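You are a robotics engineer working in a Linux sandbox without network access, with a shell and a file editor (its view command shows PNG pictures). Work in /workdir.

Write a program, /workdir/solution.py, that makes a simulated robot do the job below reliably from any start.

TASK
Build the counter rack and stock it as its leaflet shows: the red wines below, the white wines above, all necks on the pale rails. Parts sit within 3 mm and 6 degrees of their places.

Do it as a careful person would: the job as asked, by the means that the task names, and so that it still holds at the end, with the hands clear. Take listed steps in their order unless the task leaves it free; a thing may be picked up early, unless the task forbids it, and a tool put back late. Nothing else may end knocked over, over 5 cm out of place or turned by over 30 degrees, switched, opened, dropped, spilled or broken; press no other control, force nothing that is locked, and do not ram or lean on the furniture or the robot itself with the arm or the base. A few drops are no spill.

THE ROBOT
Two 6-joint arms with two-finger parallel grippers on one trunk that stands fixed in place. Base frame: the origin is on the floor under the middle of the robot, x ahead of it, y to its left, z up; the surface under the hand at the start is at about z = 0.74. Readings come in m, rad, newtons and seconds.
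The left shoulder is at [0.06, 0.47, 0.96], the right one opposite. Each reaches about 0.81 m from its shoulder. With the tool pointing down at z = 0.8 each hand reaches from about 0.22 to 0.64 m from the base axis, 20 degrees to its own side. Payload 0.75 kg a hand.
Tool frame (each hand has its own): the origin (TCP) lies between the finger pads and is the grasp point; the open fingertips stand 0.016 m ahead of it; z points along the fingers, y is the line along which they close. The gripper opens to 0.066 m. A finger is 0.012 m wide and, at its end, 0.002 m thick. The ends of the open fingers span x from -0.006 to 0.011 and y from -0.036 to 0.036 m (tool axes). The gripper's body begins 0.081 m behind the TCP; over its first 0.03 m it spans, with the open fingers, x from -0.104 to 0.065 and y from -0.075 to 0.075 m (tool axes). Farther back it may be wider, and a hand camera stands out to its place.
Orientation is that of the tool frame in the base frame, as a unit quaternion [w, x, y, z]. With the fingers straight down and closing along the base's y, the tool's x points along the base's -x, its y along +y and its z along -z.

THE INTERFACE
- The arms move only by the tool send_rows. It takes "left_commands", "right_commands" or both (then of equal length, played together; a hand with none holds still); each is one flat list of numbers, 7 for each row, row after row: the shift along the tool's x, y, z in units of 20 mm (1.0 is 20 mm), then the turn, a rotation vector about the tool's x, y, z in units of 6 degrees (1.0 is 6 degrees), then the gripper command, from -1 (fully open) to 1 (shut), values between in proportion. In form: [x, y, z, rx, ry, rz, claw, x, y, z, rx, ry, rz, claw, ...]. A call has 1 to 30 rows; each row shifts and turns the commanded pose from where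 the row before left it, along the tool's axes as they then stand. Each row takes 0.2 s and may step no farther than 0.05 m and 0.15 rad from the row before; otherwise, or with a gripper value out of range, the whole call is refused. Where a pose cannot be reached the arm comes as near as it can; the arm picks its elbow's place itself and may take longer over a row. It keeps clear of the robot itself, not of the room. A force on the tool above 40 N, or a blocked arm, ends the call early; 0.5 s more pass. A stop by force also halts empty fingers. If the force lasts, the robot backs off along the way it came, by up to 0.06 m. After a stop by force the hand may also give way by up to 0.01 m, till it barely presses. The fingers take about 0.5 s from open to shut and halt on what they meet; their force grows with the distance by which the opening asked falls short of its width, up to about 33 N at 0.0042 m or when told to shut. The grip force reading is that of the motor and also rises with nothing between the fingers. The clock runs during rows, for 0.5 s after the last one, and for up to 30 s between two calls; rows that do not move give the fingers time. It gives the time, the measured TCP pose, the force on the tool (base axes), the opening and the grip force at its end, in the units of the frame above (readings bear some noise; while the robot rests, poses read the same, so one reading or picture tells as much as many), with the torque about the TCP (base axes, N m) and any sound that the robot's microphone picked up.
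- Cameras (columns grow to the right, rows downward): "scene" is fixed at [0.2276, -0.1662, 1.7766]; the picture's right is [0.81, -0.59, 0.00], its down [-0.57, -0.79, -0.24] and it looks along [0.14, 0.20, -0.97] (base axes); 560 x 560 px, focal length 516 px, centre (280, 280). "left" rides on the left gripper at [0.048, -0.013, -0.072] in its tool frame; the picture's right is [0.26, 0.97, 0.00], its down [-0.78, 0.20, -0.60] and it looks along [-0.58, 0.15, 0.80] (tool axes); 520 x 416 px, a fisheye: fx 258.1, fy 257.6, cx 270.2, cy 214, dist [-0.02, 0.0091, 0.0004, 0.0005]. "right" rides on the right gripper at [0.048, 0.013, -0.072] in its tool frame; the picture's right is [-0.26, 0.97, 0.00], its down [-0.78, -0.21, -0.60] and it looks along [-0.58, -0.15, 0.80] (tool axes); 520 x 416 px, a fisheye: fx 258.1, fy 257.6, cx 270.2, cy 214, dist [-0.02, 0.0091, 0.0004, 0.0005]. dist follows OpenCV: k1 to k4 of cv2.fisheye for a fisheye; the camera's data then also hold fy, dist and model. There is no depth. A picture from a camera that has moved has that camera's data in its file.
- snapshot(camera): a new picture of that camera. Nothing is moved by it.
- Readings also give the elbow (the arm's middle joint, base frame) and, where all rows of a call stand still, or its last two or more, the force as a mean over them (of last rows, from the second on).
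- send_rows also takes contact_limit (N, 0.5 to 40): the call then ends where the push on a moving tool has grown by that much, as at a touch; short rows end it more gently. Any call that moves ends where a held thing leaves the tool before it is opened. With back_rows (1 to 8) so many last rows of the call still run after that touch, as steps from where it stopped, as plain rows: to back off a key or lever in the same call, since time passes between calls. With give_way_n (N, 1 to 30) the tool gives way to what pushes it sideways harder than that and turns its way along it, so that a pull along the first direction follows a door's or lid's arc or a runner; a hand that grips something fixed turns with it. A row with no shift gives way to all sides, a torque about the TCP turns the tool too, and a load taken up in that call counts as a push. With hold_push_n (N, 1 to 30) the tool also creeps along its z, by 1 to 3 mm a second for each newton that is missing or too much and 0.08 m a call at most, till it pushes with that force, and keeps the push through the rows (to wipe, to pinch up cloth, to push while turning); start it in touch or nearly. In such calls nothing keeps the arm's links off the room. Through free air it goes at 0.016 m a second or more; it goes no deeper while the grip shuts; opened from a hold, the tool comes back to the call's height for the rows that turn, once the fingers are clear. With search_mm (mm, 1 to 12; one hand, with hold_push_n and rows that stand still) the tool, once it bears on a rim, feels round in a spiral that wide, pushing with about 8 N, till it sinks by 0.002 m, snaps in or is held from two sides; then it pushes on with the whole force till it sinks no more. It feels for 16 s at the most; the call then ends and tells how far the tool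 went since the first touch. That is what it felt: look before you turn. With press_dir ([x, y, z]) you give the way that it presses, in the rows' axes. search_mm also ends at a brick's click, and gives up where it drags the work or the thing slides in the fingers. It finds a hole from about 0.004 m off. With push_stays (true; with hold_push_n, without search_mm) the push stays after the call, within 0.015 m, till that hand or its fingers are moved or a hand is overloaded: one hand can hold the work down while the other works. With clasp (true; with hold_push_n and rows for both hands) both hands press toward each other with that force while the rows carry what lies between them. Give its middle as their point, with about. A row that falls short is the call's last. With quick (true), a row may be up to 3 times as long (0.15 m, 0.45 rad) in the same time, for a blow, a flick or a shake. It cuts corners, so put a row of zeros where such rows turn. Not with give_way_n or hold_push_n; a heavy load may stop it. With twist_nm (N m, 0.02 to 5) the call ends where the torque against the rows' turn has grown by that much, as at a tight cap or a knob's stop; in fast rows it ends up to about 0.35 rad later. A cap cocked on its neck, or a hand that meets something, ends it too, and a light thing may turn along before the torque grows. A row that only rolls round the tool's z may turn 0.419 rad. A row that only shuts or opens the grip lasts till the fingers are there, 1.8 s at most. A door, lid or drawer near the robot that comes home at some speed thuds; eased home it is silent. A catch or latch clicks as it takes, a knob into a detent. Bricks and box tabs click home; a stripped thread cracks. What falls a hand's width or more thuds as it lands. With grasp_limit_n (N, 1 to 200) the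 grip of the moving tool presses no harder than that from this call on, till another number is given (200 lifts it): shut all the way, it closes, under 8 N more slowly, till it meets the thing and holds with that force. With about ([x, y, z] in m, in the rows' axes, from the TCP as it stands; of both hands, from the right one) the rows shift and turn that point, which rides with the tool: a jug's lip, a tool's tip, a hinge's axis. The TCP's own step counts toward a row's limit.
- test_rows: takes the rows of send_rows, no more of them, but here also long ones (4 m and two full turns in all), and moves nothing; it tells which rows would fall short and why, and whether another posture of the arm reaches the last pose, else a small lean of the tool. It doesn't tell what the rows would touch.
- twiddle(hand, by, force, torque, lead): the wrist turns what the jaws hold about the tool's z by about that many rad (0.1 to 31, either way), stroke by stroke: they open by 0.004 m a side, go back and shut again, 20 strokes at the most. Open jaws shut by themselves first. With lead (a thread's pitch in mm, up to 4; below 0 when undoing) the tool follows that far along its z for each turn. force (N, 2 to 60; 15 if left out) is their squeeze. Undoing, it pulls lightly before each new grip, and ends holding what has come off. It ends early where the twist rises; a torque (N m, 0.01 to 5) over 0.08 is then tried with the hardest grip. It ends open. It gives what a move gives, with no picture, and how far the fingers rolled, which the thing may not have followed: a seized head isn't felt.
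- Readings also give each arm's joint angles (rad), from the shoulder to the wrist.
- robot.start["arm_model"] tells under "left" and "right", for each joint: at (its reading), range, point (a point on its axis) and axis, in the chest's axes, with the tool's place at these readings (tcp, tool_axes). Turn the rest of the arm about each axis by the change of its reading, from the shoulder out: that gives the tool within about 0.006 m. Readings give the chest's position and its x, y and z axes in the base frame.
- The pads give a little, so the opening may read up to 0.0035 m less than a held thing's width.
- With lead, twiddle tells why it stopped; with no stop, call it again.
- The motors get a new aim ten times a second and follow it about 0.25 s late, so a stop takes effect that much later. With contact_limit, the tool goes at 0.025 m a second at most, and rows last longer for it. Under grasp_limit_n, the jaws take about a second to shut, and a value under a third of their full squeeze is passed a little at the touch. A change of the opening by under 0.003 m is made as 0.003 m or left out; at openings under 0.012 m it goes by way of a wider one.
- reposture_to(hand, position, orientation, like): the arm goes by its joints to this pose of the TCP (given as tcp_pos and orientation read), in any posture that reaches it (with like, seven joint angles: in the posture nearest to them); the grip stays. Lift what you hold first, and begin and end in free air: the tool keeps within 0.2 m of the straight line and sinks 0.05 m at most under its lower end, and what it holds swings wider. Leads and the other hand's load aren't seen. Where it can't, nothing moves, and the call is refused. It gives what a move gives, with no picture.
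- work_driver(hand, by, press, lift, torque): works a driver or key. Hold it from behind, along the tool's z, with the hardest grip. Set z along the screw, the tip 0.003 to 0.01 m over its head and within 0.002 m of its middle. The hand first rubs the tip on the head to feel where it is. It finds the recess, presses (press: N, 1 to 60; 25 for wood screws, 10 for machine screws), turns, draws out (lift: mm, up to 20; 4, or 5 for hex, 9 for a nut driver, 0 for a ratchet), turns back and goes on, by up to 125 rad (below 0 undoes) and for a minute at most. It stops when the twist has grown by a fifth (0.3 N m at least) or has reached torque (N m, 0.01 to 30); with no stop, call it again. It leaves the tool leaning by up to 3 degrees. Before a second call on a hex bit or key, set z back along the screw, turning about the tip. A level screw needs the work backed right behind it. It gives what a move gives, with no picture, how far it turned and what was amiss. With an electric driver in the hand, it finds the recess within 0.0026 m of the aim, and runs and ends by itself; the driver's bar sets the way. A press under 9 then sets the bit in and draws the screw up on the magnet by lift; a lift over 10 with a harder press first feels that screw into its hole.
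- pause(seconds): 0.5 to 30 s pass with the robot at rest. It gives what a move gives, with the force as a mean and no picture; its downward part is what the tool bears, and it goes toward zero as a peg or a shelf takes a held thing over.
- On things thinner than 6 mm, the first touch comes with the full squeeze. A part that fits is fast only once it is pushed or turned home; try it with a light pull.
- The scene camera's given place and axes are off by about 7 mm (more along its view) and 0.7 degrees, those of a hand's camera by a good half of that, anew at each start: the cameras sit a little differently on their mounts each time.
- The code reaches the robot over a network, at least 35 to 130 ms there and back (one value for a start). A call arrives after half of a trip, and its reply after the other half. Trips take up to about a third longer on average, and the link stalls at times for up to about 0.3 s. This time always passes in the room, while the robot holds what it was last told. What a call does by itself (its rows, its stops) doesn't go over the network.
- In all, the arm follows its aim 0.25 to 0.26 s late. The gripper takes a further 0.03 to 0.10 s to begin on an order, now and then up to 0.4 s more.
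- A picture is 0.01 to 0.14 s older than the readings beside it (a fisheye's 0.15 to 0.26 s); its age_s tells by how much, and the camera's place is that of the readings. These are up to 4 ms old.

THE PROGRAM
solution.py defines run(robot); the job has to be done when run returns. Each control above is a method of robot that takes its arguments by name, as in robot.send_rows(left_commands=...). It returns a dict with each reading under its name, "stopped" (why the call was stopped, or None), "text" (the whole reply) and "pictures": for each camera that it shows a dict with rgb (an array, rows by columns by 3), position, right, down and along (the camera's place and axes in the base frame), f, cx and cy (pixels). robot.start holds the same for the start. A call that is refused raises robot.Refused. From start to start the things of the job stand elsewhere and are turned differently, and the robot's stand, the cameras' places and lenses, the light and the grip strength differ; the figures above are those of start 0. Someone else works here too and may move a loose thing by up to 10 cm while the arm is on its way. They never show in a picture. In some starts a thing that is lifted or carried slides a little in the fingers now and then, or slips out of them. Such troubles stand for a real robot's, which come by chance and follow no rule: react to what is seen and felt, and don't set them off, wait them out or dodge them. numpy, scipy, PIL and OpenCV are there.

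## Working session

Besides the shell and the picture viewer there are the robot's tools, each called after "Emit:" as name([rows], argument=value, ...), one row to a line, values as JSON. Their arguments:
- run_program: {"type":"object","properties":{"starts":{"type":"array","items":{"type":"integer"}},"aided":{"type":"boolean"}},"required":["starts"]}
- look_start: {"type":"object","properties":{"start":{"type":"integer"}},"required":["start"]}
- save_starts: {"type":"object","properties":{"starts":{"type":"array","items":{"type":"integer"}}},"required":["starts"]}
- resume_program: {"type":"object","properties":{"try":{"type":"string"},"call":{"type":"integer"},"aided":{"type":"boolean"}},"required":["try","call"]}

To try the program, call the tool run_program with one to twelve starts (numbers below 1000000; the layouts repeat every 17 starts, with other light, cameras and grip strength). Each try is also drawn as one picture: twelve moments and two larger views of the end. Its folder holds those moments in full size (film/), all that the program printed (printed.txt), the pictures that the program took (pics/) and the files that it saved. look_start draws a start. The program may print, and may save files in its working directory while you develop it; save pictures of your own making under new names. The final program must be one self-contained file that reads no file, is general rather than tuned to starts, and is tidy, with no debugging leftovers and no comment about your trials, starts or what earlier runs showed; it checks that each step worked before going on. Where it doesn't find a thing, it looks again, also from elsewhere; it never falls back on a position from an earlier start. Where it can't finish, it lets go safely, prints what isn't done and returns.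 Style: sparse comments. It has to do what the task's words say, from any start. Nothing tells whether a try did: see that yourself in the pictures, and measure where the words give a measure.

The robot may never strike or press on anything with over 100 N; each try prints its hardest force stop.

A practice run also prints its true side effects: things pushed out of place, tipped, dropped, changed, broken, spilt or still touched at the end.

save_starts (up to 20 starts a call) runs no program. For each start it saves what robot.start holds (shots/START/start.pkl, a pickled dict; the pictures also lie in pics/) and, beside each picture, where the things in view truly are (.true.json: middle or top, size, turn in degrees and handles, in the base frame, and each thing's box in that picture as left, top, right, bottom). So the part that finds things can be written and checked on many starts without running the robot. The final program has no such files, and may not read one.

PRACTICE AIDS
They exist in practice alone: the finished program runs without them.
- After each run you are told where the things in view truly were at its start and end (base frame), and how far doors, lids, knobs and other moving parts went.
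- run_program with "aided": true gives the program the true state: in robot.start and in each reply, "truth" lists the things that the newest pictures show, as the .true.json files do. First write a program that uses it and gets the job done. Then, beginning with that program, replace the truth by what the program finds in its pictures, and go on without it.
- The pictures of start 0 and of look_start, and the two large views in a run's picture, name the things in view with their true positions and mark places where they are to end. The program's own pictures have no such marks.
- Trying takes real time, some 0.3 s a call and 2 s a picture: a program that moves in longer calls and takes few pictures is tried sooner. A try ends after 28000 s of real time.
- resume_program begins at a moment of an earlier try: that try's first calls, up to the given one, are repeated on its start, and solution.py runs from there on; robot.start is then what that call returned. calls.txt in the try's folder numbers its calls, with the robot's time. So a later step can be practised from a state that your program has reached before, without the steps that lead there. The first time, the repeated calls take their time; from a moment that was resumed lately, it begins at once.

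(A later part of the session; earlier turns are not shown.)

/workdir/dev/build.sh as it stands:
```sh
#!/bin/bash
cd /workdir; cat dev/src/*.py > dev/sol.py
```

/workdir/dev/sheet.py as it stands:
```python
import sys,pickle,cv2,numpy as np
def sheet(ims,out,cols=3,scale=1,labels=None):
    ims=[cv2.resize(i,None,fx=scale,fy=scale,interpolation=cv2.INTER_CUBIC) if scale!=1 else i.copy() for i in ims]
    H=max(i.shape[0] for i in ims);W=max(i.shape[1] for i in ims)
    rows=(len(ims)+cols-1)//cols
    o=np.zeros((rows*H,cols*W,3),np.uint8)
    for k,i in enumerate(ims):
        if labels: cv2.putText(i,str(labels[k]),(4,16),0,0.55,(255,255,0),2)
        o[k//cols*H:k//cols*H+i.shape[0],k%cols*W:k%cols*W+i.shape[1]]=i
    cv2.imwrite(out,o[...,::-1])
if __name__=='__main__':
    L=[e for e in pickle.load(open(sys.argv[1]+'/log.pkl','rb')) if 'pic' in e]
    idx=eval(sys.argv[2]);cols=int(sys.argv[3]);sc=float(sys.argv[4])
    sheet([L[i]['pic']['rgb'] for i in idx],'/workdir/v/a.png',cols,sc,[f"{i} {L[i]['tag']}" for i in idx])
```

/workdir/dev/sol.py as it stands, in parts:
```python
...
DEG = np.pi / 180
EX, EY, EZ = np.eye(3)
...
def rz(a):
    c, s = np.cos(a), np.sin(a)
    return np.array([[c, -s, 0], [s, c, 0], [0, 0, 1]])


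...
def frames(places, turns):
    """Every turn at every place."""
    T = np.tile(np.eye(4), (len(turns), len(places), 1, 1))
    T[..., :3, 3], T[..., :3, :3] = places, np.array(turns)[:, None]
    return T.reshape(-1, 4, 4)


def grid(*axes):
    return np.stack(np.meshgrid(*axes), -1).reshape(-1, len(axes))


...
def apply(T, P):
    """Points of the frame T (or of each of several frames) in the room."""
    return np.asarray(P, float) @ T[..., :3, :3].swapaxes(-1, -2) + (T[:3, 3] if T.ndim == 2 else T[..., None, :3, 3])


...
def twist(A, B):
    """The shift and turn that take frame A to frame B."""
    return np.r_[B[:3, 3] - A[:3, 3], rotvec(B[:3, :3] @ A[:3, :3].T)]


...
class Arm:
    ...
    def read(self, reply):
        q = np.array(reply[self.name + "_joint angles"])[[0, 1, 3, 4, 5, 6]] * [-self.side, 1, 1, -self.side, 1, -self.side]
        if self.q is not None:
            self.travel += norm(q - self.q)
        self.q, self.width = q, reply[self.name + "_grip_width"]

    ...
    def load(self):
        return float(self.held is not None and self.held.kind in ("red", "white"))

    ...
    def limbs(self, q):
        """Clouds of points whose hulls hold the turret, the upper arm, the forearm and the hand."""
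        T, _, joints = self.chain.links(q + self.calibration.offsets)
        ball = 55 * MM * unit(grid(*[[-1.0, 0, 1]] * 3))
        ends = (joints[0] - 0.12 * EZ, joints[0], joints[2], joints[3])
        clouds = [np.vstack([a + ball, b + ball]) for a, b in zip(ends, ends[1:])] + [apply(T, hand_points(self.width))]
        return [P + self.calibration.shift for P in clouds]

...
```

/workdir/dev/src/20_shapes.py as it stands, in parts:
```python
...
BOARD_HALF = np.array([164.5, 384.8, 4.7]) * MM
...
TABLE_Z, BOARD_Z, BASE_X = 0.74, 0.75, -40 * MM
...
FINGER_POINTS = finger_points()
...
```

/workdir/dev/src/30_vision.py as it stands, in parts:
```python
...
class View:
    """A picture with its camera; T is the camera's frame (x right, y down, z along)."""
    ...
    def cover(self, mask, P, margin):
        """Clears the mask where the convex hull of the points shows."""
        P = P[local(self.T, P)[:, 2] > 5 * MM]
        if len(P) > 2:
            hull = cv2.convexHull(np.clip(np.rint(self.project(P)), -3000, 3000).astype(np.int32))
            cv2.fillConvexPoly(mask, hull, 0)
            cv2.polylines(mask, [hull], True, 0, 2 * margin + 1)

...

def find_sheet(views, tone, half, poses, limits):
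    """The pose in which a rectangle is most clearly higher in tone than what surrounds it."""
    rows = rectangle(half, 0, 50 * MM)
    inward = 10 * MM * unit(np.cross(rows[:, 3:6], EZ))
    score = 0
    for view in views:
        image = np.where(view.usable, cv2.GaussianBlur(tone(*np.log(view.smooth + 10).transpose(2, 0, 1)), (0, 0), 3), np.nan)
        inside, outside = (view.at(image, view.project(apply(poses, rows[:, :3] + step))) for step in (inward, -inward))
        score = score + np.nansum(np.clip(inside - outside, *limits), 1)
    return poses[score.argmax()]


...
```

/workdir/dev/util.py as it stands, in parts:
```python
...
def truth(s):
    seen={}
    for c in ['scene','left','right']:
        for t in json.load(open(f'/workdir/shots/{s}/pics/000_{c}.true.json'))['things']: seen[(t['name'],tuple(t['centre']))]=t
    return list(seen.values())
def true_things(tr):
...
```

```bash
cd /workdir && cat dev/src/40_arm.py dev/src/45_search.py
```

```text
# ---------------------------------------------------------------- the arms

UPPER_ARM, FOREARM, TOOL = np.array([0.0595, 0, 0.3]), 0.3, 0.1998
LOW = np.array([-3.05, -1.81, 0.035, -3.05, -1.83, -3.05])
HIGH = np.array([3.05, 1.22, 3.1, 3.05, 2.19, 3.05])
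DOWN = np.diag([-1.0, 1.0, -1.0])
OFFSET_SPREAD = np.array([0.03, 0.015, 0.02, 0.055, 0.025, 0.085])
SHIFT_SPREAD = np.array([16, 16, 5]) * MM


class Trouble(Exception):
    """A step did not work."""


class Chain:
    """An arm's nominal kinematics. Angles are signed alike for both arms."""

    def __init__(self, shoulder):
        self.shoulder = shoulder

    def links(self, q):
        turret = rz(q[0])
        upper = turret @ ry(q[1])
        fore = upper @ ry(q[2])
        rolled = fore @ rz(q[3])
        R = rolled @ ry(q[4]) @ rz(q[5])
        elbow = self.shoulder + upper @ UPPER_ARM
        wrist = elbow + FOREARM * fore[:, 2]
        axes = np.array([EZ, turret[:, 1], turret[:, 1], fore[:, 2], rolled[:, 1], R[:, 2]])
        return frame(wrist + TOOL * R[:, 2], R), axes, np.array([self.shoulder, self.shoulder, elbow, wrist, wrist, wrist])

    def pose(self, q):
        return self.links(q)[0]

    def jacobian(self, q):
        T, axes, points = self.links(q)
        return np.c_[np.cross(axes, T[:3, 3] - points), axes].T

    def solve(self, T):
        """Joint angles for one pose or many, elbow up; the arm points at what is out of reach."""
        w = T[..., :3, 3] - TOOL * T[..., :3, 2] - self.shoulder
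        upper, crook = norm(UPPER_ARM), np.arctan2(UPPER_ARM[0], UPPER_ARM[2])
        bend = np.arccos(np.clip((norm(w) ** 2 - upper ** 2 - FOREARM ** 2) / (2 * upper * FOREARM), -1, 1))
        waist = np.arctan2(w[..., 1], w[..., 0])
        lean = (np.arctan2(norm(w[..., :2]), w[..., 2]) - crook
                - np.arctan2(FOREARM * np.sin(bend), upper + FOREARM * np.cos(bend)))
        fore = Rotation.from_euler("ZY", np.stack([waist, lean + bend + crook], -1).reshape(-1, 2)).as_matrix()
        M = fore.reshape(*waist.shape, 3, 3).swapaxes(-1, -2) @ T[..., :3, :3]
        return np.stack([waist, lean, bend + crook, np.arctan2(M[..., 1, 2], M[..., 0, 2]),
                         np.arccos(np.clip(M[..., 2, 2], -1, 1)), np.arctan2(M[..., 2, 1], -M[..., 2, 0])], -1)


def wrapped(a):
    return (a + np.pi) % (2 * np.pi) - np.pi


class Calibration:
    """Learns from the hand's pictures where the tool truly is at given joint readings.

    Joint offsets, sag and the placing of the arm are linear terms; a smooth field over the postures
    and the play of the last moves take up the rest.
    """

    def __init__(self, chain):
        self.chain = chain
        self.offsets, self.shift = np.zeros(6), np.zeros(3)
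        self.records = []
        self.rest = np.zeros(6)

    def terms(self, q, load):
        q = q + self.offsets
        T, J = self.chain.pose(q), self.chain.jacobian(q)
        sag = J[2] * [0, 0.02, 0.05, 0.05, 0.06, 0]
        return T, J, np.c_[J * OFFSET_SPREAD, np.eye(6, 3) * SHIFT_SPREAD, J * sag, J * sag * 0.6 * load,
                           spread(0.7, 0.3, T[:3, :3])]

    def kernel(self, a, b):
        """Covariance of the pose errors of two lists of (readings, travel so far, jacobian, terms)."""
        (qa, ta, Ja, Fa), (qb, tb, Jb, Fb) = ([np.array(part) for part in zip(*side)] for side in (a, b))
        near = np.exp(-0.5 * (((qa[:, None] - qb) / [0.5, 0.4, 0.6, 0.8, 0.6, 1.5]) ** 2).sum(-1))
        recent = np.exp(-np.abs(ta[:, None] - tb) / 0.25)
        Ja, Jb = (J.reshape(-1, 6) * [1, 1, 1.3, 2.2, 2, 2.2] for J in (Ja, Jb))
        return (Fa.reshape(len(Ja), -1) @ Fb.reshape(len(Jb), -1).T
                + Ja @ Jb.T * np.kron(0.003 ** 2 * near + 0.0014 ** 2 * recent, np.ones((6, 6))))

    def add(self, q, load, travel, T, C):
        self.records.append((q, load, travel, T, 4 * C + spread(0.2, 0.06) ** 2))
        if len(self.records) > 36:
            postures = np.array([record[0] for record in self.records])
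            del self.records[(norm(np.diff(postures, axis=0))[:-3] + 0.002 * np.arange(33)).argmin()]
        for again in (True, False) if len(self.records) > 4 else (True, True, False):
            self.known, misses = [], []
            for q, load, travel, T, _ in self.records:
                nominal, J, F = self.terms(q, load)
                self.known.append((q, travel, J, F))
                misses.append(twist(nominal, T) + J @ self.offsets)
            K = self.kernel(self.known, self.known)
            for i, record in enumerate(self.records):
                K[6 * i:6 * i + 6, 6 * i:6 * i + 6] += record[4]
            self.inverse = np.linalg.inv(K)
            self.weights = self.inverse @ np.concatenate(misses)
            if again:
                learnt = np.vstack([F for *_, F in self.known]).T @ self.weights
                self.offsets, self.shift = OFFSET_SPREAD * learnt[:6], SHIFT_SPREAD * learnt[6:9]
        self.rest = self.records[-1][4] @ self.weights[-6:]

    def predict(self, q, load, travel):
        """The tool's pose and its covariance."""
        nominal, J, F = self.terms(q, load)
        here = [(q, travel, J, F)]
        C = self.kernel(here, here)
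        if not self.records:
            return nominal, C
        k = self.kernel(here, self.known)
        rest = self.rest * np.exp(-abs(travel - self.records[-1][2]) / 0.4)
        return twisted(nominal, k @ self.weights - J @ self.offsets + rest), C - k @ self.inverse @ k.T


class Arm:
    def __init__(self, robot, name):
        self.robot, self.name = robot, name
        self.side = 1 if name == "left" else -1
        start = robot.start
        chest = frame(start["chest position"], np.array(start["chest axes"]).T)
        self.chain = Chain(apply(chest, start["arm_model"][name]["point"][1]))
        self.calibration = Calibration(self.chain)
        self.q, self.travel = None, 0.0
        self.read(start)
        self.aim = self.q.copy()
        self.slack = np.array([0, 0.006, 0, 0, 0, 0])
        self.opening = self.width
        self.held = self.hold = None
        w, x, y, z = start[name + "_orientation"]
        tool = frame(start[name + "_tcp_pos"], Rotation.from_quat([x, y, z, w]).as_matrix())
        self.mount = inv(tool) @ View(start["pictures"][name]).T

    def read(self, reply):
        q = np.array(reply[self.name + "_joint angles"])[[0, 1, 3, 4, 5, 6]] * [-self.side, 1, 1, -self.side, 1, -self.side]
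        if self.q is not None:
            self.travel += norm(q - self.q)
        self.q, self.width = q, reply[self.name + "_grip_width"]

    @property
    def load(self):
        return float(self.held is not None and self.held.kind in ("red", "white"))

    def pose_at(self, q):
        return self.calibration.predict(q, self.load, self.travel + norm(q - self.q))[0]

    @property
    def T(self):
        return self.pose_at(self.q)

    def rough_joints(self, T):
        return wrapped(self.chain.solve(frame(-self.calibration.shift) @ T) - self.calibration.offsets)

    def joints_for(self, T):
        q = self.rough_joints(T)
        for _ in range(3):
            J = self.chain.jacobian(q + self.calibration.offsets)
            q = q + np.linalg.solve(J.T @ J + 1e-5 * np.eye(6), J.T @ twist(self.pose_at(q), T))
        return q

    def strain(self, T):
        """How awkward the poses are for the arm; infinite if out of reach."""
        q = self.rough_joints(T)
        room = np.stack([(HIGH[1] - 0.03 - q[..., 1]) / 0.06, (q[..., 2] - 0.55) / 0.12, (2.6 - q[..., 2]) / 0.15,
                         (q[..., 4] - 0.2) / 0.15, (2.1 - q[..., 4]) / 0.1, (2.0 - np.abs(q[..., 3])) / 0.3,
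                         (2.9 - np.abs(q[..., 5])) / 0.1, (1.7 - np.abs(q[..., 0])) / 0.1], -1)
        cost = 2 * np.exp(-np.maximum(room, 0)).sum(-1) + 0.1 * q[..., 3] ** 2 + 0.03 * q[..., 5] ** 2
        return np.where(room.min(-1) > 0, cost, np.inf)

    def within_reach(self, T):
        """The pose, drawn toward the shoulder as far as need be."""
        inward = unit((self.chain.shoulder - T[:3, 3] + TOOL * T[:3, 2]) * (1, 1, 0))
        options = np.array([shifted(T, d * inward) for d in np.arange(0, 0.3, 0.01)])
        return options[(self.strain(options) + 0.15 * np.arange(30)).argmin()]

    def limbs(self, q):
        """Clouds of points whose hulls hold the turret, the upper arm, the forearm and the hand."""
        T, _, joints = self.chain.links(q + self.calibration.offsets)
        ball = 55 * MM * unit(grid(*[[-1.0, 0, 1]] * 3))
        ends = (joints[0] - 0.12 * EZ, joints[0], joints[2], joints[3])
        clouds = [np.vstack([a + ball, b + ball]) for a, b in zip(ends, ends[1:])] + [apply(T, hand_points(self.width))]
        return [P + self.calibration.shift for P in clouds]

    def band(self, q):
        """How far each joint trails its command through friction."""
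        out = np.clip((np.hypot(*(self.chain.links(q)[2][3] - self.chain.shoulder)[:2]) - 0.25) / 0.3, 0, 1.2)
        return np.array([2.5, 8 + 8 * out + 2 * self.load, 6 + 2 * out + 2 * self.load, 3, 4, 3]) * 1e-3

    def send(self, aims, **options):
        """Plays commanded joint angles, one row for each."""
        rows = []
        T = self.chain.pose(self.aim)
        claw = float(np.clip(1 - 2 * self.opening / FULL_WIDTH, -1, 1))
        for aim in aims:
            goal = self.chain.pose(aim)
            d = twist(T, goal)
            count = int(max(norm(d[:3]) / 0.048, norm(d[3:]) / 0.145)) + 1
            for _ in range(count):
                R = T[:3, :3]
                rows += [*(R.T @ d[:3] / count / 0.02), *(R.T @ d[3:] / count / (6 * DEG)), claw]
                T = twisted(T, d / count)
        for i in range(0, len(rows), 210):
            reply = self.robot.send_rows(**{self.name + "_commands": [float(v) for v in rows[i:i + 210]]}, **options)
            self.read(reply)
            if reply["stopped"]:
                self.aim = self.q.copy()
                return reply
        self.aim = np.array(aims[-1])
        return reply

    def follow(self, path, rest=1, free=True):
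        """Takes the joints along the path of readings, leading each by its friction. True if not stopped."""
        lead = np.clip(self.aim + self.slack - self.q, -self.band(self.q), self.band(self.q))
        anchor, before, aims = self.q.copy(), self.q.copy(), []
        for q in path:
            going = np.abs(q - anchor) > 0.0012
            lead = np.where(going, np.sign(q - anchor) * self.band(q), 0.7 * lead)
            anchor[going] = q[going]
            aims.append(np.clip(q + lead - self.slack, LOW + [0, 0, 0.2, 0, 0, 0], HIGH))
        reply = self.send(aims + aims[-1:] * rest)
        if free and not reply["stopped"]:
            miss = self.q - path[-1]
            stuck_within = (np.abs(self.q - before) < 0.0015) & (np.abs(lead) < 0.8 * self.band(self.q))
            self.slack += np.where(stuck_within, 0, np.clip(miss, -0.03, 0.03)) * np.where(np.abs(miss) > 0.006, 0.6, 0.35)
        return not reply["stopped"]

    def glide(self, T, step=8 * MM, **options):
        """A straight, slow move of the tool."""
        start, goal = self.T, self.joints_for(T)
        d = twist(start, T)
        count = int(max(norm(d[:3]) / step, norm(d[3:]) / (6 * step))) + 1
        shares = np.arange(1, count + 1) / count
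        ends = wrapped(self.q - self.rough_joints(start)), wrapped(goal - self.rough_joints(T))
        path = [self.rough_joints(between(start, T, s)) + (1 - s) * ends[0] + s * ends[1] for s in shares]
        if np.abs(np.diff([self.q] + path, axis=0)).max() > 0.6:
            raise Trouble("no straight way for the %s arm" % self.name)
        return self.follow(path, **options)

    def sweep(self, stations, speed=1.0):
        """A move in joint space through the stations, eased at both ends."""
        stations = np.array([self.q] + list(stations))
        lengths = [1e-6 + max(norm(self.chain.pose(a)[:3, 3] - self.chain.pose(b)[:3, 3]) / 0.035, np.abs(a - b).max() / 0.1)
                   for a, b in zip(stations, stations[1:])]
        marks = np.r_[0, np.cumsum(lengths)]
        count = int(marks[-1] / speed) + 3
        pace = np.minimum(np.minimum(np.arange(1, count + 1), np.arange(count, 0, -1)), 2.5)
        places = np.cumsum(pace) / pace.sum() * marks[-1]
        return self.follow(np.array([np.interp(places, marks, column) for column in stations.T]).T, rest=2)

    def settle(self, T, points, tolerance, tries=5):
        """Nudges the tool till its points are where the pose T has them. The last bit falls to the wrist."""
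        points = np.atleast_2d(points)
        for attempt in range(tries + 1):
            now = self.T
            miss = (apply(T, points) - apply(now, points)) / tolerance
            if norm(miss).max() < 1 or attempt == tries:
                return norm(miss).max()
            J = self.chain.jacobian(self.q + self.calibration.offsets)
            A = np.vstack([(J[:3] + np.cross(J[3:].T, P - now[:3, 3]).T) / np.reshape(tolerance, (-1, 1))
                           for P in apply(now, points)] + [J[3:] / (1.5 * DEG)])
            b = np.r_[miss.ravel(), twist(now, T)[3:] / (1.5 * DEG)]
            options = []
            for big in itertools.product((False, True), repeat=3):
                use = np.r_[big, True, True, True]
                dq = np.zeros(6)
                dq[use] = np.linalg.solve(A[:, use].T @ A[:, use] + 100 * np.eye(use.sum()), A[:, use].T @ b)
                options.append((((A @ dq - b) ** 2).sum() + ((A[:, use] * 0.0022) ** 2).sum(), dq))
            self.follow([self.q + min(options, key=lambda option: option[0])[1]])

    def grip(self, opening, **options):
        self.opening = opening
        self.send([self.aim] * 3, **options)



# ---------------------------------------------------------------- finding loose parts

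LYING = ry(np.pi / 2)
# The bright kind first; then ways to rest: turn, height of the middle, steps of place and of yaw, range of yaw.
ATTITUDES = ((("white", "red"), [(LYING, BOTTLE_R, 7 * MM, 6, 360)]),
             (("pale", "dark"), [(np.eye(3), RAIL_HALF[2], 5 * MM, 3, 180)]),
             (("post",), [(np.eye(3), PIN_END, 2.5 * MM, 360, 360), (LYING, POST_R, 4 * MM, 12, 180)]))


def ground(board, P):
    return np.where((np.abs(local(board.T, P)[..., :2]) < BOARD_HALF[:2]).all(-1), BOARD_Z, TABLE_Z)


def rest_spread(thing, board, shift_mm):
    """How far a resting thing may be from its pose. Across the board's edge it may lean."""
    half = thing.shape.half
    turn = min(shift_mm * MM / half.max() / DEG * 0.8, 8)
    spine = thing.spine(1)
    along = unit(spine[-1] - spine[0])
    if abs(along[2]) > 0.7:
        return spread((shift_mm, shift_mm, 0.4), (0.4, 0.4, 4 * shift_mm * (thing.kind in RAILS)))
    R = np.c_[unit(np.cross(along, EZ)), along, EZ]
    if np.ptp(ground(board, np.vstack([spine + side * half.min() * R[:, 0] for side in (-1, 1)]))) > 0:
        return spread(shift_mm, (turn, 3.5 * shift_mm * (thing.kind in RAILS), turn), R)
    return spread((shift_mm, shift_mm, 0.4), (0.3, 0.3, turn), R)


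class Search:
    """Looks for loose parts in a set of pictures whose cameras are known."""

    def __init__(self, views, board, known):
        self.views, self.board, self.known = views, board, []
        for view in views:
            view.open = view.usable.copy()
            rim = np.rint(view.project(apply(board.T, rectangle(BOARD_HALF, 0, 10 * MM)[:, :3]))).astype(np.int32)
            for a, b in zip(rim, rim[1:]):
                if norm(a - b) < 40:
                    cv2.line(view.open, a.tolist(), b.tolist(), 0, 3)
            for shape, at in board.shape.members[1:]:
                view.cover(view.open, apply(board.T, shape.lines[:, :3] + at), 1)
        for thing in known:
            self.explain(thing)

    def explain(self, thing):
        self.known.append(thing)
        for view in self.views:
            view.cover(view.open, thing.edges(view.eye)[:, :3], 1)

    def proposals(self, lead, kind, R, height, step, turn, full):
        """Distinct poses, best first, that the lead picture suggests and the others bear out."""
        shape = SHAPES[kind]
        places = grid(np.arange(0.2, 0.76, step), self.board.p[1] + np.arange(-0.56, 0.56, step), [0.0])
        places[:, 2] = ground(self.board, places) + height
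        strays = (edge_maps(lead, 1.2).max(0) > 0.35) & (lead.open > 0)
        gap = lead.at(cv2.distanceTransform((~strays).astype(np.uint8), cv2.DIST_L2, 3), lead.project(places))
        places = places[(gap < (shape.half[0] + 6 * MM) * lead.f[0] / norm(places - lead.eye))
                        & (lead.at(lead.usable, lead.project(places)) > 0)]
        for thing in self.known:
            places = places[thing.distance(places) > 0.6 * shape.half[0]]
        if not len(places):
            return []
        eye = R.T @ (0.25 * EZ if height < PIN_END else np.array([0.1, 0, 0.22]))
        model = Thing(kind, np.eye(4))
        rows = model.edges(eye)
        rows = rows[~model.hides(rows[:, :3], eye)]
        poses = frames(places, [rz(a) @ R for a in np.arange(0, full, turn) * DEG])
        for views, count, keep in (([lead], 14, 20000), ([lead], 50, 2500), (self.views, 70, 600)):
            some = rows[np.linspace(0, len(rows) - 1, count).astype(int)]
            scores = template_scores(views, shape, some, poses, 1.2 if kind == "post" and len(views) == 1 else 2.0)
            poses = poses[np.argsort(-scores)[:keep]]
        distinct = []
        while len(poses) and len(distinct) < 8:
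            distinct.append(poses[0])
            poses = poses[Thing(kind, poses[0]).distance(poses[:, :3, 3]) > 8 * MM]
        return distinct

    def colour(self, thing):
        """Its colour over the board's, as logarithms of red, green and blue."""
        P = thing.spine(0.6)
        felt = apply(self.board.T, grid(np.linspace(-0.15, 0.15, 12), np.linspace(-0.37, 0.37, 30), [0]))
        ratios = []
        for view in self.views:
            seen, around = view.visible(P, self.known), view.at(view.open, view.project(felt)) > 0
            if seen.any() and around.sum() > 10:
                ratios += list(np.log((view.at(view.smooth, view.project(P[seen])) + 8)
                                      / (np.median(view.at(view.smooth, view.project(felt[around])), 0) + 8)))
        return np.median(ratios, 0) if ratios else np.zeros(3)

    def refine(self, thing, shift_mm, seed=0):
        S = rest_spread(thing, self.board, shift_mm)
        thing.T = twisted(thing.T, hunt(self.views, [thing], self.known, S, thing.p, seed))
        marks, _ = fit(self.views, [], [(thing, S)], blockers=self.known + [self.board], reaches=(3, 2))
        share, count = marks[thing]
        return share * min(count / 25, 1)

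    def judge(self, kinds, T):
        """The part that the pictures show near this pose, and how well they show it."""
        _, green, _ = self.colour(Thing(kinds[0], T))
        kind = kinds[-1] if green < 0 else kinds[0]
        starts = [T]
        if kind in RAILS:
            starts = [shifted(T, s * T[:3, 0]) for s in (0, -7 * MM, 7 * MM)]
            starts += [shifted(T @ frame(R=ry(k * np.pi / 2)), -3 * MM * (k % 2) * EZ) for k in (1, 2, 3)]
        elif kind in BOTTLES:
            starts.append(T @ frame(R=rx(np.pi)))
        things = [Thing(kind, start) for start in starts]
        scores = [self.refine(thing, 3.5, seed) for seed, thing in enumerate(things)]
        thing = things[np.argmax(scores)]
        score = self.refine(thing, 1.5)
        red, green, blue = self.colour(thing)
        if kind == "post":
            score += 0.15 * np.clip((red - blue - 0.8) / 0.4, -1, 0)
        elif kind in RAILS:
            score += 0.15 * np.clip((red - blue - 0.3) / 0.2, -1, 0)
        elif kind == "white":
            score += 0.12 + 0.2 * np.clip((0.2 - red + blue) / 0.2, -1, 0)
        return score, thing

    def fits_in(self, thing):
        return all(other.distance(thing.spine(0.55)).min() > 0.4 * thing.shape.half.min() for other in self.known)

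    def find(self, wanted):
        """Finds as many of the wanted kinds as it can, the large ones first."""
        found = []
        for kinds, attitudes in ATTITUDES:
            missing, doubtful = [kind for kind in wanted if kind in kinds], []

            def take(score, thing, least):
                if score > least and thing.kind in missing and self.fits_in(thing):
                    missing.remove(thing.kind)
                    found.append(thing)
                    self.explain(thing)

            for lead, attitude in itertools.product(self.views, attitudes):
                misses = 0
                for T in self.proposals(lead, kinds[0], *attitude) if missing else []:
                    if missing and misses < 3 and self.fits_in(Thing(kinds[0], T)):
                        doubtful.append(self.judge(kinds, T))
                        take(*doubtful[-1], 0.56)
                        misses += doubtful[-1][1] not in found
            for option in sorted(doubtful, key=lambda option: -option[0]):
                take(*option, 0.42)
        return found
```

```bash
cd /workdir && cat dev/src/50_cell.py dev/src/90_run.py dev/util.py dev/t13.py
```

```text
# ---------------------------------------------------------------- what stands where

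class Cell:
    """The robot's picture of the work place."""

    def __init__(self, robot):
        self.robot = robot
        self.arms = [Arm(robot, "left"), Arm(robot, "right")]
        self.board = self.base = self.leaflet = self.scene_pose = None
        self.parts = []

    def snapshot(self, camera):
        return View(self.robot.snapshot(camera=camera)["pictures"][camera])

    def find_board(self):
        view = self.snapshot("scene")
        red, green, blue = np.log(view.smooth + 10).transpose(2, 0, 1)
        yaws = np.arange(-45, 45, 3) * DEG
        across = np.arange(-0.35, 0.355, 0.01)
        T = find_sheet(view, np.clip(green - red, -0.15, 0.15), BOARD_HALF,
                       frames(grid(np.arange(0.28, 0.66, 0.01), across, [BOARD_Z]), [rz(a) for a in yaws]), (-1, 1))
        options = []
        for turn, seed in itertools.product((0, np.pi), (0, 1)):
            board = Thing("board", T @ frame(R=rz(turn)))
            base = Thing("base", board.T @ frame(BASE_X * EX))
            given, S = view.T, spread((8, 8, 15), (0.7, 0.7, 2))
            view.T = twisted(given, -hunt([view], [board, base], [], S, board.p, seed), board.p)
            marks, _ = fit([view], [board], [(base, spread((2, 2, 0), (0, 0, 1)))], camera=S, pivot=board.p)
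            options.append((marks[board][0] + marks[base][0], board, base, view.T))
            view.T = given
        share, self.board, self.base, view.T = max(options, key=lambda option: option[0])
        if share < 0.7:
            raise Trouble("the work board with the rack's base is not in sight")
        self.scene_pose = view.T
        places = grid(np.arange(0.55, 0.95, 0.01), across, [TABLE_Z + LEAFLET_HALF[0] * np.sin(LEAFLET_LEAN)])
        self.leaflet = Thing("leaflet", find_sheet(view, blue, LEAFLET_HALF,
                                                   frames(places, [rz(a) @ ry(-LEAFLET_LEAN) for a in yaws]), (-0.2, 0.3)))
        fit([view], [], [(self.leaflet, spread((8, 8, 2), (0.1, 0.5, 2)))], reaches=(6, 4, 3, 2))
        return view

    def register(self, arm, view, q, travel):
        T, C = arm.calibration.predict(q, arm.load, travel)
        view.T, pivot = T @ arm.mount, T[:3, 3]
        fixed = [self.board, self.base]
        fingers = Thing("fingers", T, Fingers(arm.width))
        S = root(2 * C)
        d = hunt([view], fixed, [fingers], S, pivot)
        view.T, fingers.T = twisted(view.T, -d, pivot), twisted(T, -d, pivot)
        marks, covariances = fit([view], fixed, held=[(fingers, np.zeros((6, 6)))], camera=S, pivot=pivot)
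        view.marks = marks
        arm.calibration.add(q, arm.load, travel, fingers.T, covariances[0])
        return view


def run(robot):
    import pickle
    log = []
    cell = Cell(robot)
    def park(arm):
        a = arm.side * 0.8
        arm.sweep([arm.chain.solve(frame(arm.chain.shoulder + rz(a) @ (0.27, 0, 0.08), rz(a) @ DOWN))])
    snap = robot.snapshot
    class R:
        def snapshot(self, camera):
            r = snap(camera=camera); log.append(dict(pic=r["pictures"][camera], cam=camera, truth=r.get("truth"))); return r
    cell.robot = R()
    for arm in cell.arms:
        park(arm)
    view = cell.find_board()
    log[-1].update(T=view.T, board=cell.board.T, base=cell.base.T, leaflet=cell.leaflet.T)
    for arm in cell.arms:
        shots = []
        for x, y, turn, tilt in ((-0.05, 0.33, -15, -10), (-0.1, 0.1, -40, -5), (0.06, 0.12, -30, 20), (0.08, 0.32, 0, 15)):
            p = cell.board.p + (x, arm.side * y, 0.23)
            a = arm.side * turn * DEG
            T = frame(p, rz(a) @ ry(-tilt * DEG) @ DOWN)
            for _ in range(20):
                q = arm.rough_joints(T)
                if q[1] < 1.1 and q[2] > 0.7: break
                T = shifted(T, 0.015 * unit(arm.chain.shoulder - T[:3, 3]) * (1, 1, 0))
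            arm.sweep([arm.joints_for(T)])
            shots.append((cell.snapshot(arm.name), arm.q, arm.travel, log[-1]))
        park(arm)
        views = [s[0] for s in shots]
        nominal = arm.mount
        single = [find_mount([v], arm.mount, arm.width) for v in views]
        arm.mount = find_mount(views, arm.mount, arm.width)
        print(arm.name, "mount", np.abs([((apply(m @ inv(arm.mount), [0.004, 0, 0.012]) - [0.004, 0, 0.012]) * 1000) for m in single]).max(1).round(2), end=" ")
        for view, q, travel, entry in shots:
            cell.register(arm, view, q, travel)
            print([round(float(m[0]), 2) for m in view.marks.values()][:2], end=" ")
            entry.update(T=view.T, tool=view.T @ inv(arm.mount), width=arm.width, q=q, mount=arm.mount, nominal=nominal, travel=travel)
        print()
    pickle.dump(log, open("log.pkl", "wb"))
import sys,pickle,json,time,glob;sys.path.insert(0,'/workdir/dev')
import numpy as np,cv2
import sol
from sol import *
from sheet import sheet
np.set_printoptions(precision=4,suppress=True,linewidth=170)
def truth(s):
    seen={}
    for c in ['scene','left','right']:
        for t in json.load(open(f'/workdir/shots/{s}/pics/000_{c}.true.json'))['things']: seen[(t['name'],tuple(t['centre']))]=t
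    return list(seen.values())
def true_things(tr):
    out=[]
    for t in tr:
        n=t['name'];c=np.array(t['centre']);yaw=t['yaw']*DEG;tl=t['tilt']*DEG
        if 'post' in n: out.append(Thing('post',frame(c+(0.0005*EZ if not tl else 0),rz(yaw)@rx(tl))))
        elif 'rail' in n: out.append(Thing(n[:4],frame(c,rz(yaw+np.pi/2)@ry(tl))))
        elif 'quarter' in n: out.append(Thing('red' if 'red' in n else 'white',frame(c+0.0005*EZ,ry(-np.pi/2))))
        elif 'base' in n: out.append(Thing('base',frame(c-0.02*EZ,rz(yaw+np.pi/2))))
        elif 'board' in n: out.append(Thing('board',frame(c-0.001*EZ,rz(yaw+np.pi/2))))
    return out
def rpose(r,h):
    w,x,y,z=r[h+'_orientation'];return frame(r[h+'_tcp_pos'],Rotation.from_quat([x,y,z,w]).as_matrix())
def draw(view,things,blockers=(),scale=2,gamma=0.8):
    im=cv2.resize((255*(view.rgb/255.)**gamma).astype(np.uint8),None,fx=scale,fy=scale,interpolation=cv2.INTER_CUBIC)
    for t in things:
        P=t.edges(view.eye)[:,:3];P=P[view.visible(P,list(things)+list(blockers))]
        for u in (view.project(P)+0.5)*scale-0.5: cv2.circle(im,tuple(np.rint(u*16).astype(int)),12,(0,255,255) if t.kind!='post' else (255,0,255),-1,cv2.LINE_AA,4)
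    return im
def pics(run): return [e for e in pickle.load(open(f'/workdir/runs/{run}/log.pkl','rb')) if 'pic' in e]
def darkmask(v):
    m=(v.smooth.max(-1)<62).astype(np.uint8)
    m=cv2.morphologyEx(m,cv2.MORPH_OPEN,np.ones((5,5)))
    n,lab=cv2.connectedComponents(m)
    m=np.isin(lab,[l for l in np.unique(lab[-6,40:-40]) if l]).astype(np.uint8)
    v.usable[cv2.dilate(m,np.ones((9,9)))>0]=0
def survey(s):
    import glob
    L=pickle.load(open(glob.glob(f'/workdir/runs/00[78]_start{s}/log.pkl')[0],'rb'))
    views=[];tr={}
    for e in L:
        v=View(e['pic']);v.T=e['T'];views.append(v)
        if 'tool' in e:
            for side in (1,-1): v.cover(v.usable,apply(e['tool'],(FINGER_POINTS+e['width']/2*EY)*(1,side,1)),3)
            v.usable[380:]=0
        for t in e['truth']['things'] if isinstance(e['truth'],dict) else e['truth']: tr[(t['name'],tuple(t['centre']))]=t
    fixed=[Thing(k,L[0][k]) for k in ('board','base','leaflet')]
    if s==22: views=views[1:]
    tt=true_things(tr.values());tb=[t for t in tt if t.kind=='board'][0]
    M=fixed[0].T@inv(tb.T)
    for t in tt: t.T=M@t.T
    return views,fixed,[t for t in tt if t.kind not in('board','base')]
from util import *
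for s in map(int,sys.argv[2:]):
    views,(board,base,leaf),tt=survey(s)
    if sys.argv[1]=='hand' and s!=22: views=views[1:]
    S=Search(views,board,[base,leaf]);t0=time.time();log=[]
    j=S.judge
    def judge(k,T):
        r=j(k,T);log.append(r);return r
    S.judge=judge
    found=S.find([t.kind for t in tt]);out=[];worst=0
    def match(th):
        near=min(tt,key=lambda t:norm(t.p-th.p));ax=1 if th.kind in RAILS else 2
        ok=near.kind==th.kind and norm(near.p-th.p)<0.006 and abs(near.T[:3,ax]@th.T[:3,ax])>.96 and (th.kind not in RAILS or abs(near.T[2,2]-th.T[2,2])<.12) and (th.kind not in BOTTLES or th.T[0,2]<0)
        return ok,near
    for th in found:
        ok,near=match(th)
        if not ok: out.append(('WRONG',th.kind,th.p.round(3),near.kind,((th.p-near.p)*1000).round(0),th.T[2,:3].round(2),[round(a,2) for a,b in log if b is th]))
        else: worst=max(worst,norm(near.p-th.p))
    print(s,'%.0fs'%(time.time()-t0),len(found),len(tt),'judged',len(log),'lowest %.2f'%min(a for a,b in log if b in found),'false %.2f'%max([0]+[a for a,b in log if not match(b)[0]]),'err %.1f'%(worst*1000),out)
```

View /workdir/start0/pics/000_scene.png

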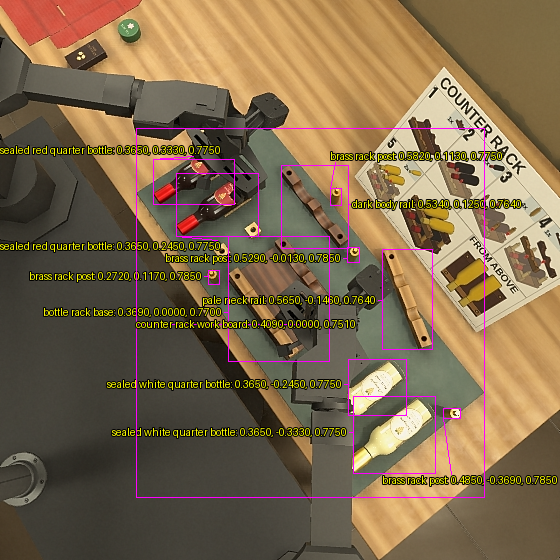

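```bash
cd /workdir && cat dev/sheet.py && ls runs/008_start33 runs/008_start33/* | head -60 && cat shots/5/pics/000_scene.true.json | head -c 3500
```

```text
import sys,pickle,cv2,numpy as np
def sheet(ims,out,cols=3,scale=1,labels=None):
    ims=[cv2.resize(i,None,fx=scale,fy=scale,interpolation=cv2.INTER_CUBIC) if scale!=1 else i.copy() for i in ims]
    H=max(i.shape[0] for i in ims);W=max(i.shape[1] for i in ims)
    rows=(len(ims)+cols-1)//cols
    o=np.zeros((rows*H,cols*W,3),np.uint8)
    for k,i in enumerate(ims):
        if labels: cv2.putText(i,str(labels[k]),(4,16),0,0.55,(255,255,0),2)
        o[k//cols*H:k//cols*H+i.shape[0],k%cols*W:k%cols*W+i.shape[1]]=i
    cv2.imwrite(out,o[...,::-1])
if __name__=='__main__':
    L=[e for e in pickle.load(open(sys.argv[1]+'/log.pkl','rb')) if 'pic' in e]
    idx=eval(sys.argv[2]);cols=int(sys.argv[3]);sc=float(sys.argv[4])
    sheet([L[i]['pic']['rgb'] for i in idx],'/workdir/v/a.png',cols,sc,[f"{i} {L[i]['tag']}" for i in idx])
runs/008_start33/calls.txt
runs/008_start33/film.png
runs/008_start33/log.pkl
runs/008_start33/printed.txt
runs/008_start33/solution.py

runs/008_start33:
calls.txt
film
film.png
log.pkl
pics
printed.txt
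solution.py

runs/008_start33/film:
00_0s.png
01_9s.png
02_9s.png
03_10s.png
04_15s.png
05_20s.png
06_20s.png
07_28s.png
08_35s.png
09_41s.png
10_41s.png
11_45s.png

runs/008_start33/pics:
000_left.json
000_left.png
000_right.json
000_right.png
000_scene.json
000_scene.png
004_scene.json
004_scene.png
007_left.json
007_left.png
009_left.json
009_left.png
012_left.json
012_left.png
014_left.json
014_left.png
018_right.json
018_right.png
021_right.json
021_right.png
023_right.json
023_right.png
026_right.json
026_right.png
{"time_s": 0.0, "things": [{"name": "brass rack post", "centre": [0.386, 0.321, 0.749], "size": [0.018, 0.018, 0.071], "yaw": 173.0, "tilt": 90, "foot_top_z": [0.736, 0.761], "box": [138, 207, 163, 231]}, {"name": "brass rack post", "centre": [0.499, -0.061, 0.785], "size": [0.018, 0.018, 0.071], "yaw": -108.0, "tilt": 0, "foot_top_z": [0.75, 0.821], "box": [330, 262, 341, 274]}, {"name": "brass rack post", "centre": [0.476, 0.047, 0.785], "size": [0.018, 0.018, 0.071], "yaw": 136.0, "tilt": 0, "foot_top_z": [0.75, 0.821], "box": [279, 241, 288, 259]}, {"name": "brass rack post", "centre": [0.433, -0.265, 0.785], "size": [0.018, 0.018, 0.071], "yaw": -105.0, "tilt": 0, "foot_top_z": [0.75, 0.821], "box": [399, 349, 412, 364]}, {"name": "pale neck rail", "centre": [0.56, -0.198, 0.764], "size": [0.208, 0.022, 0.028], "yaw": -112.0, "tilt": 0, "foot_top_z": [0.75, 0.778], "box": [388, 260, 446, 336]}, {"name": "dark body rail", "centre": [0.532, 0.188, 0.764], "size": [0.208, 0.022, 0.028], "yaw": 75.0, "tilt": 0, "foot_top_z": [0.75, 0.778], "box": [219, 172, 280, 238]}, {"name": "sealed red quarter bottle", "centre": [0.365, 0.145, 0.775], "size": [0.051, 0.051, 0.188], "yaw": 90.0, "tilt": 90, "foot_top_z": [0.75, 0.801], "box": [177, 225, 249, 308]}, {"name":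 "sealed red quarter bottle", "centre": [0.365, 0.233, 0.775], "size": [0.051, 0.051, 0.188], "yaw": 90.0, "tilt": 90, "foot_top_z": [0.75, 0.801], "box": [142, 210, 213, 284]}, {"name": "sealed white quarter bottle", "centre": [0.365, -0.345, 0.775], "size": [0.051, 0.051, 0.188], "yaw": 90.0, "tilt": 90, "foot_top_z": [0.75, 0.801], "box": [407, 363, 459, 436]}, {"name": "sealed white quarter bottle", "centre": [0.365, -0.433, 0.775], "size": [0.051, 0.051, 0.188], "yaw": 90.0, "tilt": 90, "foot_top_z": [0.75, 0.801], "box": [431, 390, 500, 484]}, {"name": "bottle rack base", "centre": [0.369, -0.1, 0.77], "size": [0.208, 0.15, 0.04], "yaw": -90.0, "tilt": 0, "foot_top_z": [0.75, 0.79], "box": [248, 276, 355, 400]}, {"name": "counter rack work board", "centre": [0.409, -0.1, 0.751], "size": [0.77, 0.33, 0.022], "yaw": -90.0, "tilt": 0, "foot_top_z": [0.74, 0.762], "box": [121, 169, 537, 514]}]}
```

```bash
cd /workdir/dev && cat > t15.py <<'E'
from util import *
for s in range(17):
    tr=truth(s)
    b=[t for t in tr if 'base' in t['name']][0]
    o=f"{s:2d} base({b['centre'][0]:.3f},{b['centre'][1]:.2f})"
    for t in tr:
        if 'rail' in t['name']: o+=f" {t['name'][:4]}({t['centre'][0]:.3f},{t['centre'][1]:.3f},y{t['yaw']:.0f},t{t['tilt']})"
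    o+=' posts'
    for t in tr:
        if 'post' in t['name']: o+=f" ({t['centre'][0]:.2f},{t['centre'][1]:.2f}{',L%.0f/%d'%(t['yaw'],t['tilt']) if t['tilt'] else ''})"
    print(o)
print({t['name'] for s in range(17) for t in truth(s)})
E
python t15.py
```

```text
 0 base(0.369,0.00) pale(0.565,-0.146,y-108,t0) dark(0.534,0.125,y-90,t0) posts (0.27,0.12) (0.48,-0.37) (0.58,0.11) (0.53,-0.01)
 1 base(0.419,-0.10) pale(0.658,-0.201,y-96,t90) dark(0.560,0.118,y-96,t0) posts (0.49,0.04) (0.53,-0.13) (0.39,0.29) (0.39,-0.29)
 2 base(0.369,-0.15) pale(0.562,-0.327,y95,t0) dark(0.534,-0.025,y-90,t0) posts (0.27,-0.10) (0.36,-0.29) (0.57,-0.09) (0.50,-0.48)
 3 base(0.469,-0.10) pale(0.634,-0.225,y-90,t0) dark(0.634,0.025,y-90,t0) posts (0.60,0.18) (0.59,-0.41) (0.36,-0.19) (0.35,-0.04)
 4 base(0.419,-0.05) pale(0.568,-0.260,y93,t0) dark(0.601,0.149,y108,t0) posts (0.29,0.01) (0.47,0.10) (0.40,0.13) (0.51,-0.22)
 5 base(0.369,-0.10) pale(0.560,-0.198,y-112,t0) dark(0.532,0.188,y75,t0) posts (0.39,0.32,L173/90) (0.50,-0.06) (0.48,0.05) (0.43,-0.27)
 6 base(0.419,0.00) pale(0.584,-0.125,y-90,t0) dark(0.640,0.028,y95,t18) posts (0.54,0.33) (0.29,-0.00) (0.37,-0.14) (0.64,-0.17)
 7 base(0.369,-0.15) pale(0.582,-0.354,y-65,t10) dark(0.581,-0.042,y100,t18) posts (0.27,-0.07) (0.50,-0.28) (0.27,-0.17) (0.49,-0.03)
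 8 base(0.369,0.00) pale(0.543,-0.228,y86,t0) dark(0.550,0.139,y95,t0) posts (0.60,0.03,L-62/97) (0.43,-0.40) (0.53,-0.07) (0.48,-0.14)
 9 base(0.369,-0.05) pale(0.534,-0.175,y-90,t0) dark(0.555,0.062,y-70,t0) posts (0.44,0.14) (0.47,-0.12) (0.28,0.08) (0.50,-0.40)
10 base(0.419,-0.05) pale(0.609,-0.216,y-55,t0) dark(0.593,0.101,y-84,t0) posts (0.38,0.14) (0.55,-0.08) (0.56,0.23) (0.31,-0.07)
11 base(0.369,0.00) pale(0.543,-0.183,y-120,t0) dark(0.546,0.228,y73,t0) posts (0.36,-0.17) (0.55,0.02) (0.43,0.13) (0.36,-0.42,L-10/90)
12 base(0.369,0.00) pale(0.534,-0.125,y-90,t0) dark(0.534,0.125,y-90,t0) posts (0.49,0.13) (0.42,-0.18) (0.57,0.14) (0.26,0.03)
13 base(0.419,0.00) pale(0.584,-0.125,y-90,t0) dark(0.584,0.125,y-90,t0) posts (0.54,-0.02) (0.54,-0.17) (0.31,-0.10) (0.50,-0.16)
14 base(0.419,-0.05) pale(0.584,-0.175,y-90,t0) dark(0.617,0.118,y124,t0) posts (0.58,0.23) (0.62,-0.15) (0.30,-0.08) (0.54,-0.33)
15 base(0.419,-0.05) pale(0.595,-0.082,y48,t0) dark(0.602,0.167,y-104,t0) posts (0.50,0.10) (0.32,-0.23) (0.30,0.09) (0.30,0.01)
16 base(0.419,-0.05) pale(0.540,-0.064,y-88,t0) dark(0.596,0.131,y82,t0) posts (0.31,0.05) (0.40,0.09) (0.41,0.37,L-180/90) (0.54,-0.20)
{'dark body rail', 'sealed white quarter bottle', 'bottle rack base', 'counter rack work board', 'sealed red quarter bottle', 'pale neck rail', 'counter rack leaflet', 'brass rack post'}
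```

```bash
cd /workdir/dev && cat > t16.py <<'E'
from util import *
class Rb:
    def __init__(s,st): s.start=st
def mask(view,arms,own=None):
    for arm in arms:
        if arm is own:
            for side in (1,-1): view.cover(view.usable,apply(arm.T,(FINGER_POINTS+arm.width/2*EY)*(1,side,1)),12)
        elif own is None:
            for P in arm.limbs(arm.q): view.cover(view.usable,P,4)
tone=lambda r,g,b:np.clip(g-r,-0.15,0.15)
E1=[];E2=[]
for s in list(range(17))+list(range(100,140)):
    st=pickle.load(open(f'/workdir/shots/{s}/start.pkl','rb'))
    arms=[Arm(Rb(st),n) for n in ('left','right')]
    views=[View(st['pictures'][c]) for c in ('scene','left','right')]
    for v,a in zip(views,[None]+arms): mask(v,arms,a)
    b=[t for t in true_things(truth(s)) if t.kind=='board'][0]
    t0=time.time()
    T=find_sheet(views,tone,BOARD_HALF,frames(grid(np.arange(0.28,0.66,0.015),np.arange(-0.35,0.355,0.015),[BOARD_Z]),[rz(a) for a in np.arange(-45,45,3)*DEG]),(-1,1))
    d=twist(b.T,T);E1.append(np.r_[d[:2]*1000,d[5]/DEG])
    T=find_sheet(views[:1],tone,BOARD_HALF,T@frames(grid(*[np.arange(-0.04,0.041,0.004)]*2,[0]),[rz(a) for a in np.arange(-5,5.1,1)*DEG]),(-1,1))
    d=twist(b.T,T);E2.append(np.r_[d[:2]*1000,d[5]/DEG])
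    if np.abs(np.r_[E1[-1],E2[-1]]/[20,20,2.5,20,20,2.5]).max()>1: print(s,E1[-1].round(),E2[-1].round(),'%.1f'%(time.time()-t0))
print(np.std(E1,0),np.mean(E1,0),np.std(E2,0),np.mean(E2,0))
E
python t16.py
```

```text
1 [ 1. 20.  0.] [-7. 24.  0.] 0.6
2 [-9. 10. -3.] [-17.   2.  -1.] 0.6
7 [-24.  -5.   0.] [-16.  -5.   0.] 0.6
8 [-9. 10.  3.] [-1. 10.  1.] 0.6
9 [21.  0.  0.] [17.  4.  0.] 0.7
10 [   1. -180.    0.] [   5. -172.   -1.] 0.6
13 [ 1. -5. -3.] [-11.   4.  -1.] 0.7
16 [ 1. 30.  0.] [ 5. 26.  0.] 0.7
100 [1. 0. 3.] [-11.   3.  -1.] 0.6
101 [-14. -75.   0.] [-18. -71.   1.] 0.6
103 [ 16. -10.   0.] [ 24. -10.   0.] 0.6
106 [ -14. -165.    3.] [  -6. -161.    0.] 0.6
107 [6. 5. 0.] [-22.   5.  -1.] 0.6
108 [16. -5.  3.] [24. -5.  1.] 0.6
109 [-9. -5.  3.] [-13.  -9.   1.] 0.6
111 [  21. -150.    0.] [ -19. -146.   -1.] 0.6
112 [-14.   0.   3.] [10. -3.  0.] 0.7
114 [ -9. -20.   0.] [-13. -28.   0.] 0.7
121 [ 6. -5. -3.] [ 17. -18.   0.] 0.6
127 [-9. 25.  0.] [-5. 21.  0.] 0.7
130 [ 6. 10.  3.] [18.  3.  0.] 0.7
134 [ 16. -15.   0.] [ 20. -19.   0.] 0.6
137 [1. 5. 0.] [25.  9.  0.] 0.7
[10.186  39.3888  1.2388] [ 0.5614 -9.4737  0.2105] [11.6783 38.089   0.5458] [-0.3554 -8.6535 -0.0175]
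```

```bash
cd /workdir/dev && cat > t17.py <<'E'
from util import *
ims=[]
for s in (10,101,106,111):
    st=pickle.load(open(f'/workdir/shots/{s}/start.pkl','rb'))
    ims.append(st['pictures']['scene']['rgb'])
sheet(ims,'/workdir/v/a.png',4,0.6)
E
python t17.py
```

```text
(no output)
```

View /workdir/v/a.png

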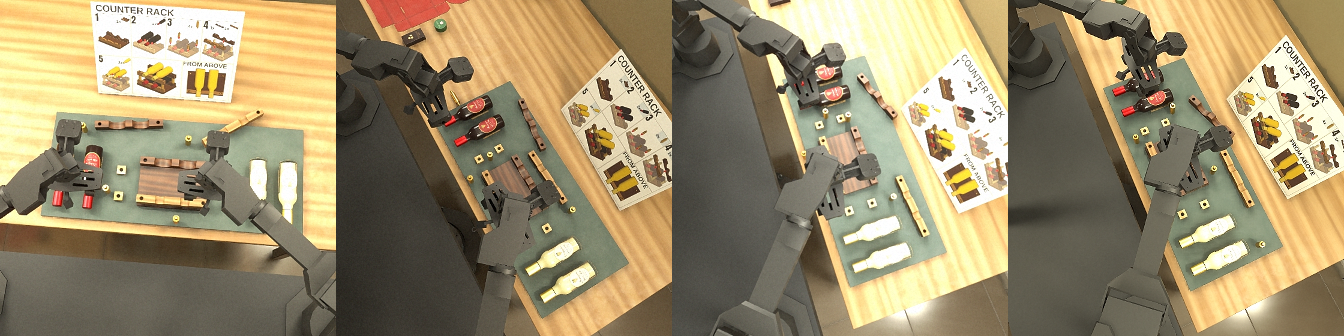

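```bash
cd /workdir/dev && python - <<'E'
import re
p='src/30_vision.py';s=open(p).read()
s=s.replace("def find_sheet(views, tone, half, poses, limits):","def find_sheet(views, tone, half, poses):")
s=s.replace("np.nansum(np.clip(inside - outside, *limits), 1)","np.nansum(np.clip(inside - outside, -0.1, 0.25) - 0.1, 1)")
open(p,'w').write(s)
E
./build.sh; sed -i 's/,(-1,1))/)/' t16.py; sed -i 's/\[20,20,2.5,20,20,2.5\]/[25,25,3.5,25,25,2.5]/' t16.py; python t16.py
```

```text
10 [   1. -180.    0.] [   5. -172.   -1.] 0.7
16 [  16. -300.    3.] [   7. -276.    0.] 0.6
101 [ -14. -300.    0.] [ -14. -340.    1.] 0.6
106 [-179.  330.    0.] [-219.  354.   -5.] 0.6
114 [ -9. -20.   0.] [-13. -28.   0.] 0.6
121 [ -9. 490.   3.] [ 17. 451.   0.] 0.6
127 [-9. 25.  0.] [-9. 21.  0.] 0.6
128 [ -9. 375.   3.] [  5. 344.  -2.] 0.6
[ 25.5713 111.1303   1.3398] [-4.9649  7.8947  0.3158] [ 30.9067 108.4618   0.881 ] [-4.0154  7.4962 -0.1754]
```

```bash
cd /workdir/dev && cat > t17.py <<'E'
from util import *
class Rb:
    def __init__(s,st): s.start=st
ims=[]
for s in (10,16,106,121):
    st=pickle.load(open(f'/workdir/shots/{s}/start.pkl','rb'))
    arms=[Arm(Rb(st),n) for n in ('left','right')]
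    v=View(st['pictures']['scene'])
    for a in arms:
        for P in a.limbs(a.q): v.cover(v.usable,P,4)
    r,g,b=np.log(v.smooth+10).transpose(2,0,1)
    im=np.repeat(np.clip(128+500*(g-r),0,255).astype(np.uint8)[...,None],3,2);im[v.usable==0,2]=0
    ims.append(im)
sheet(ims,'/workdir/v/a.png',4,0.6)
E
python t17.py
```

```text
(no output)
```

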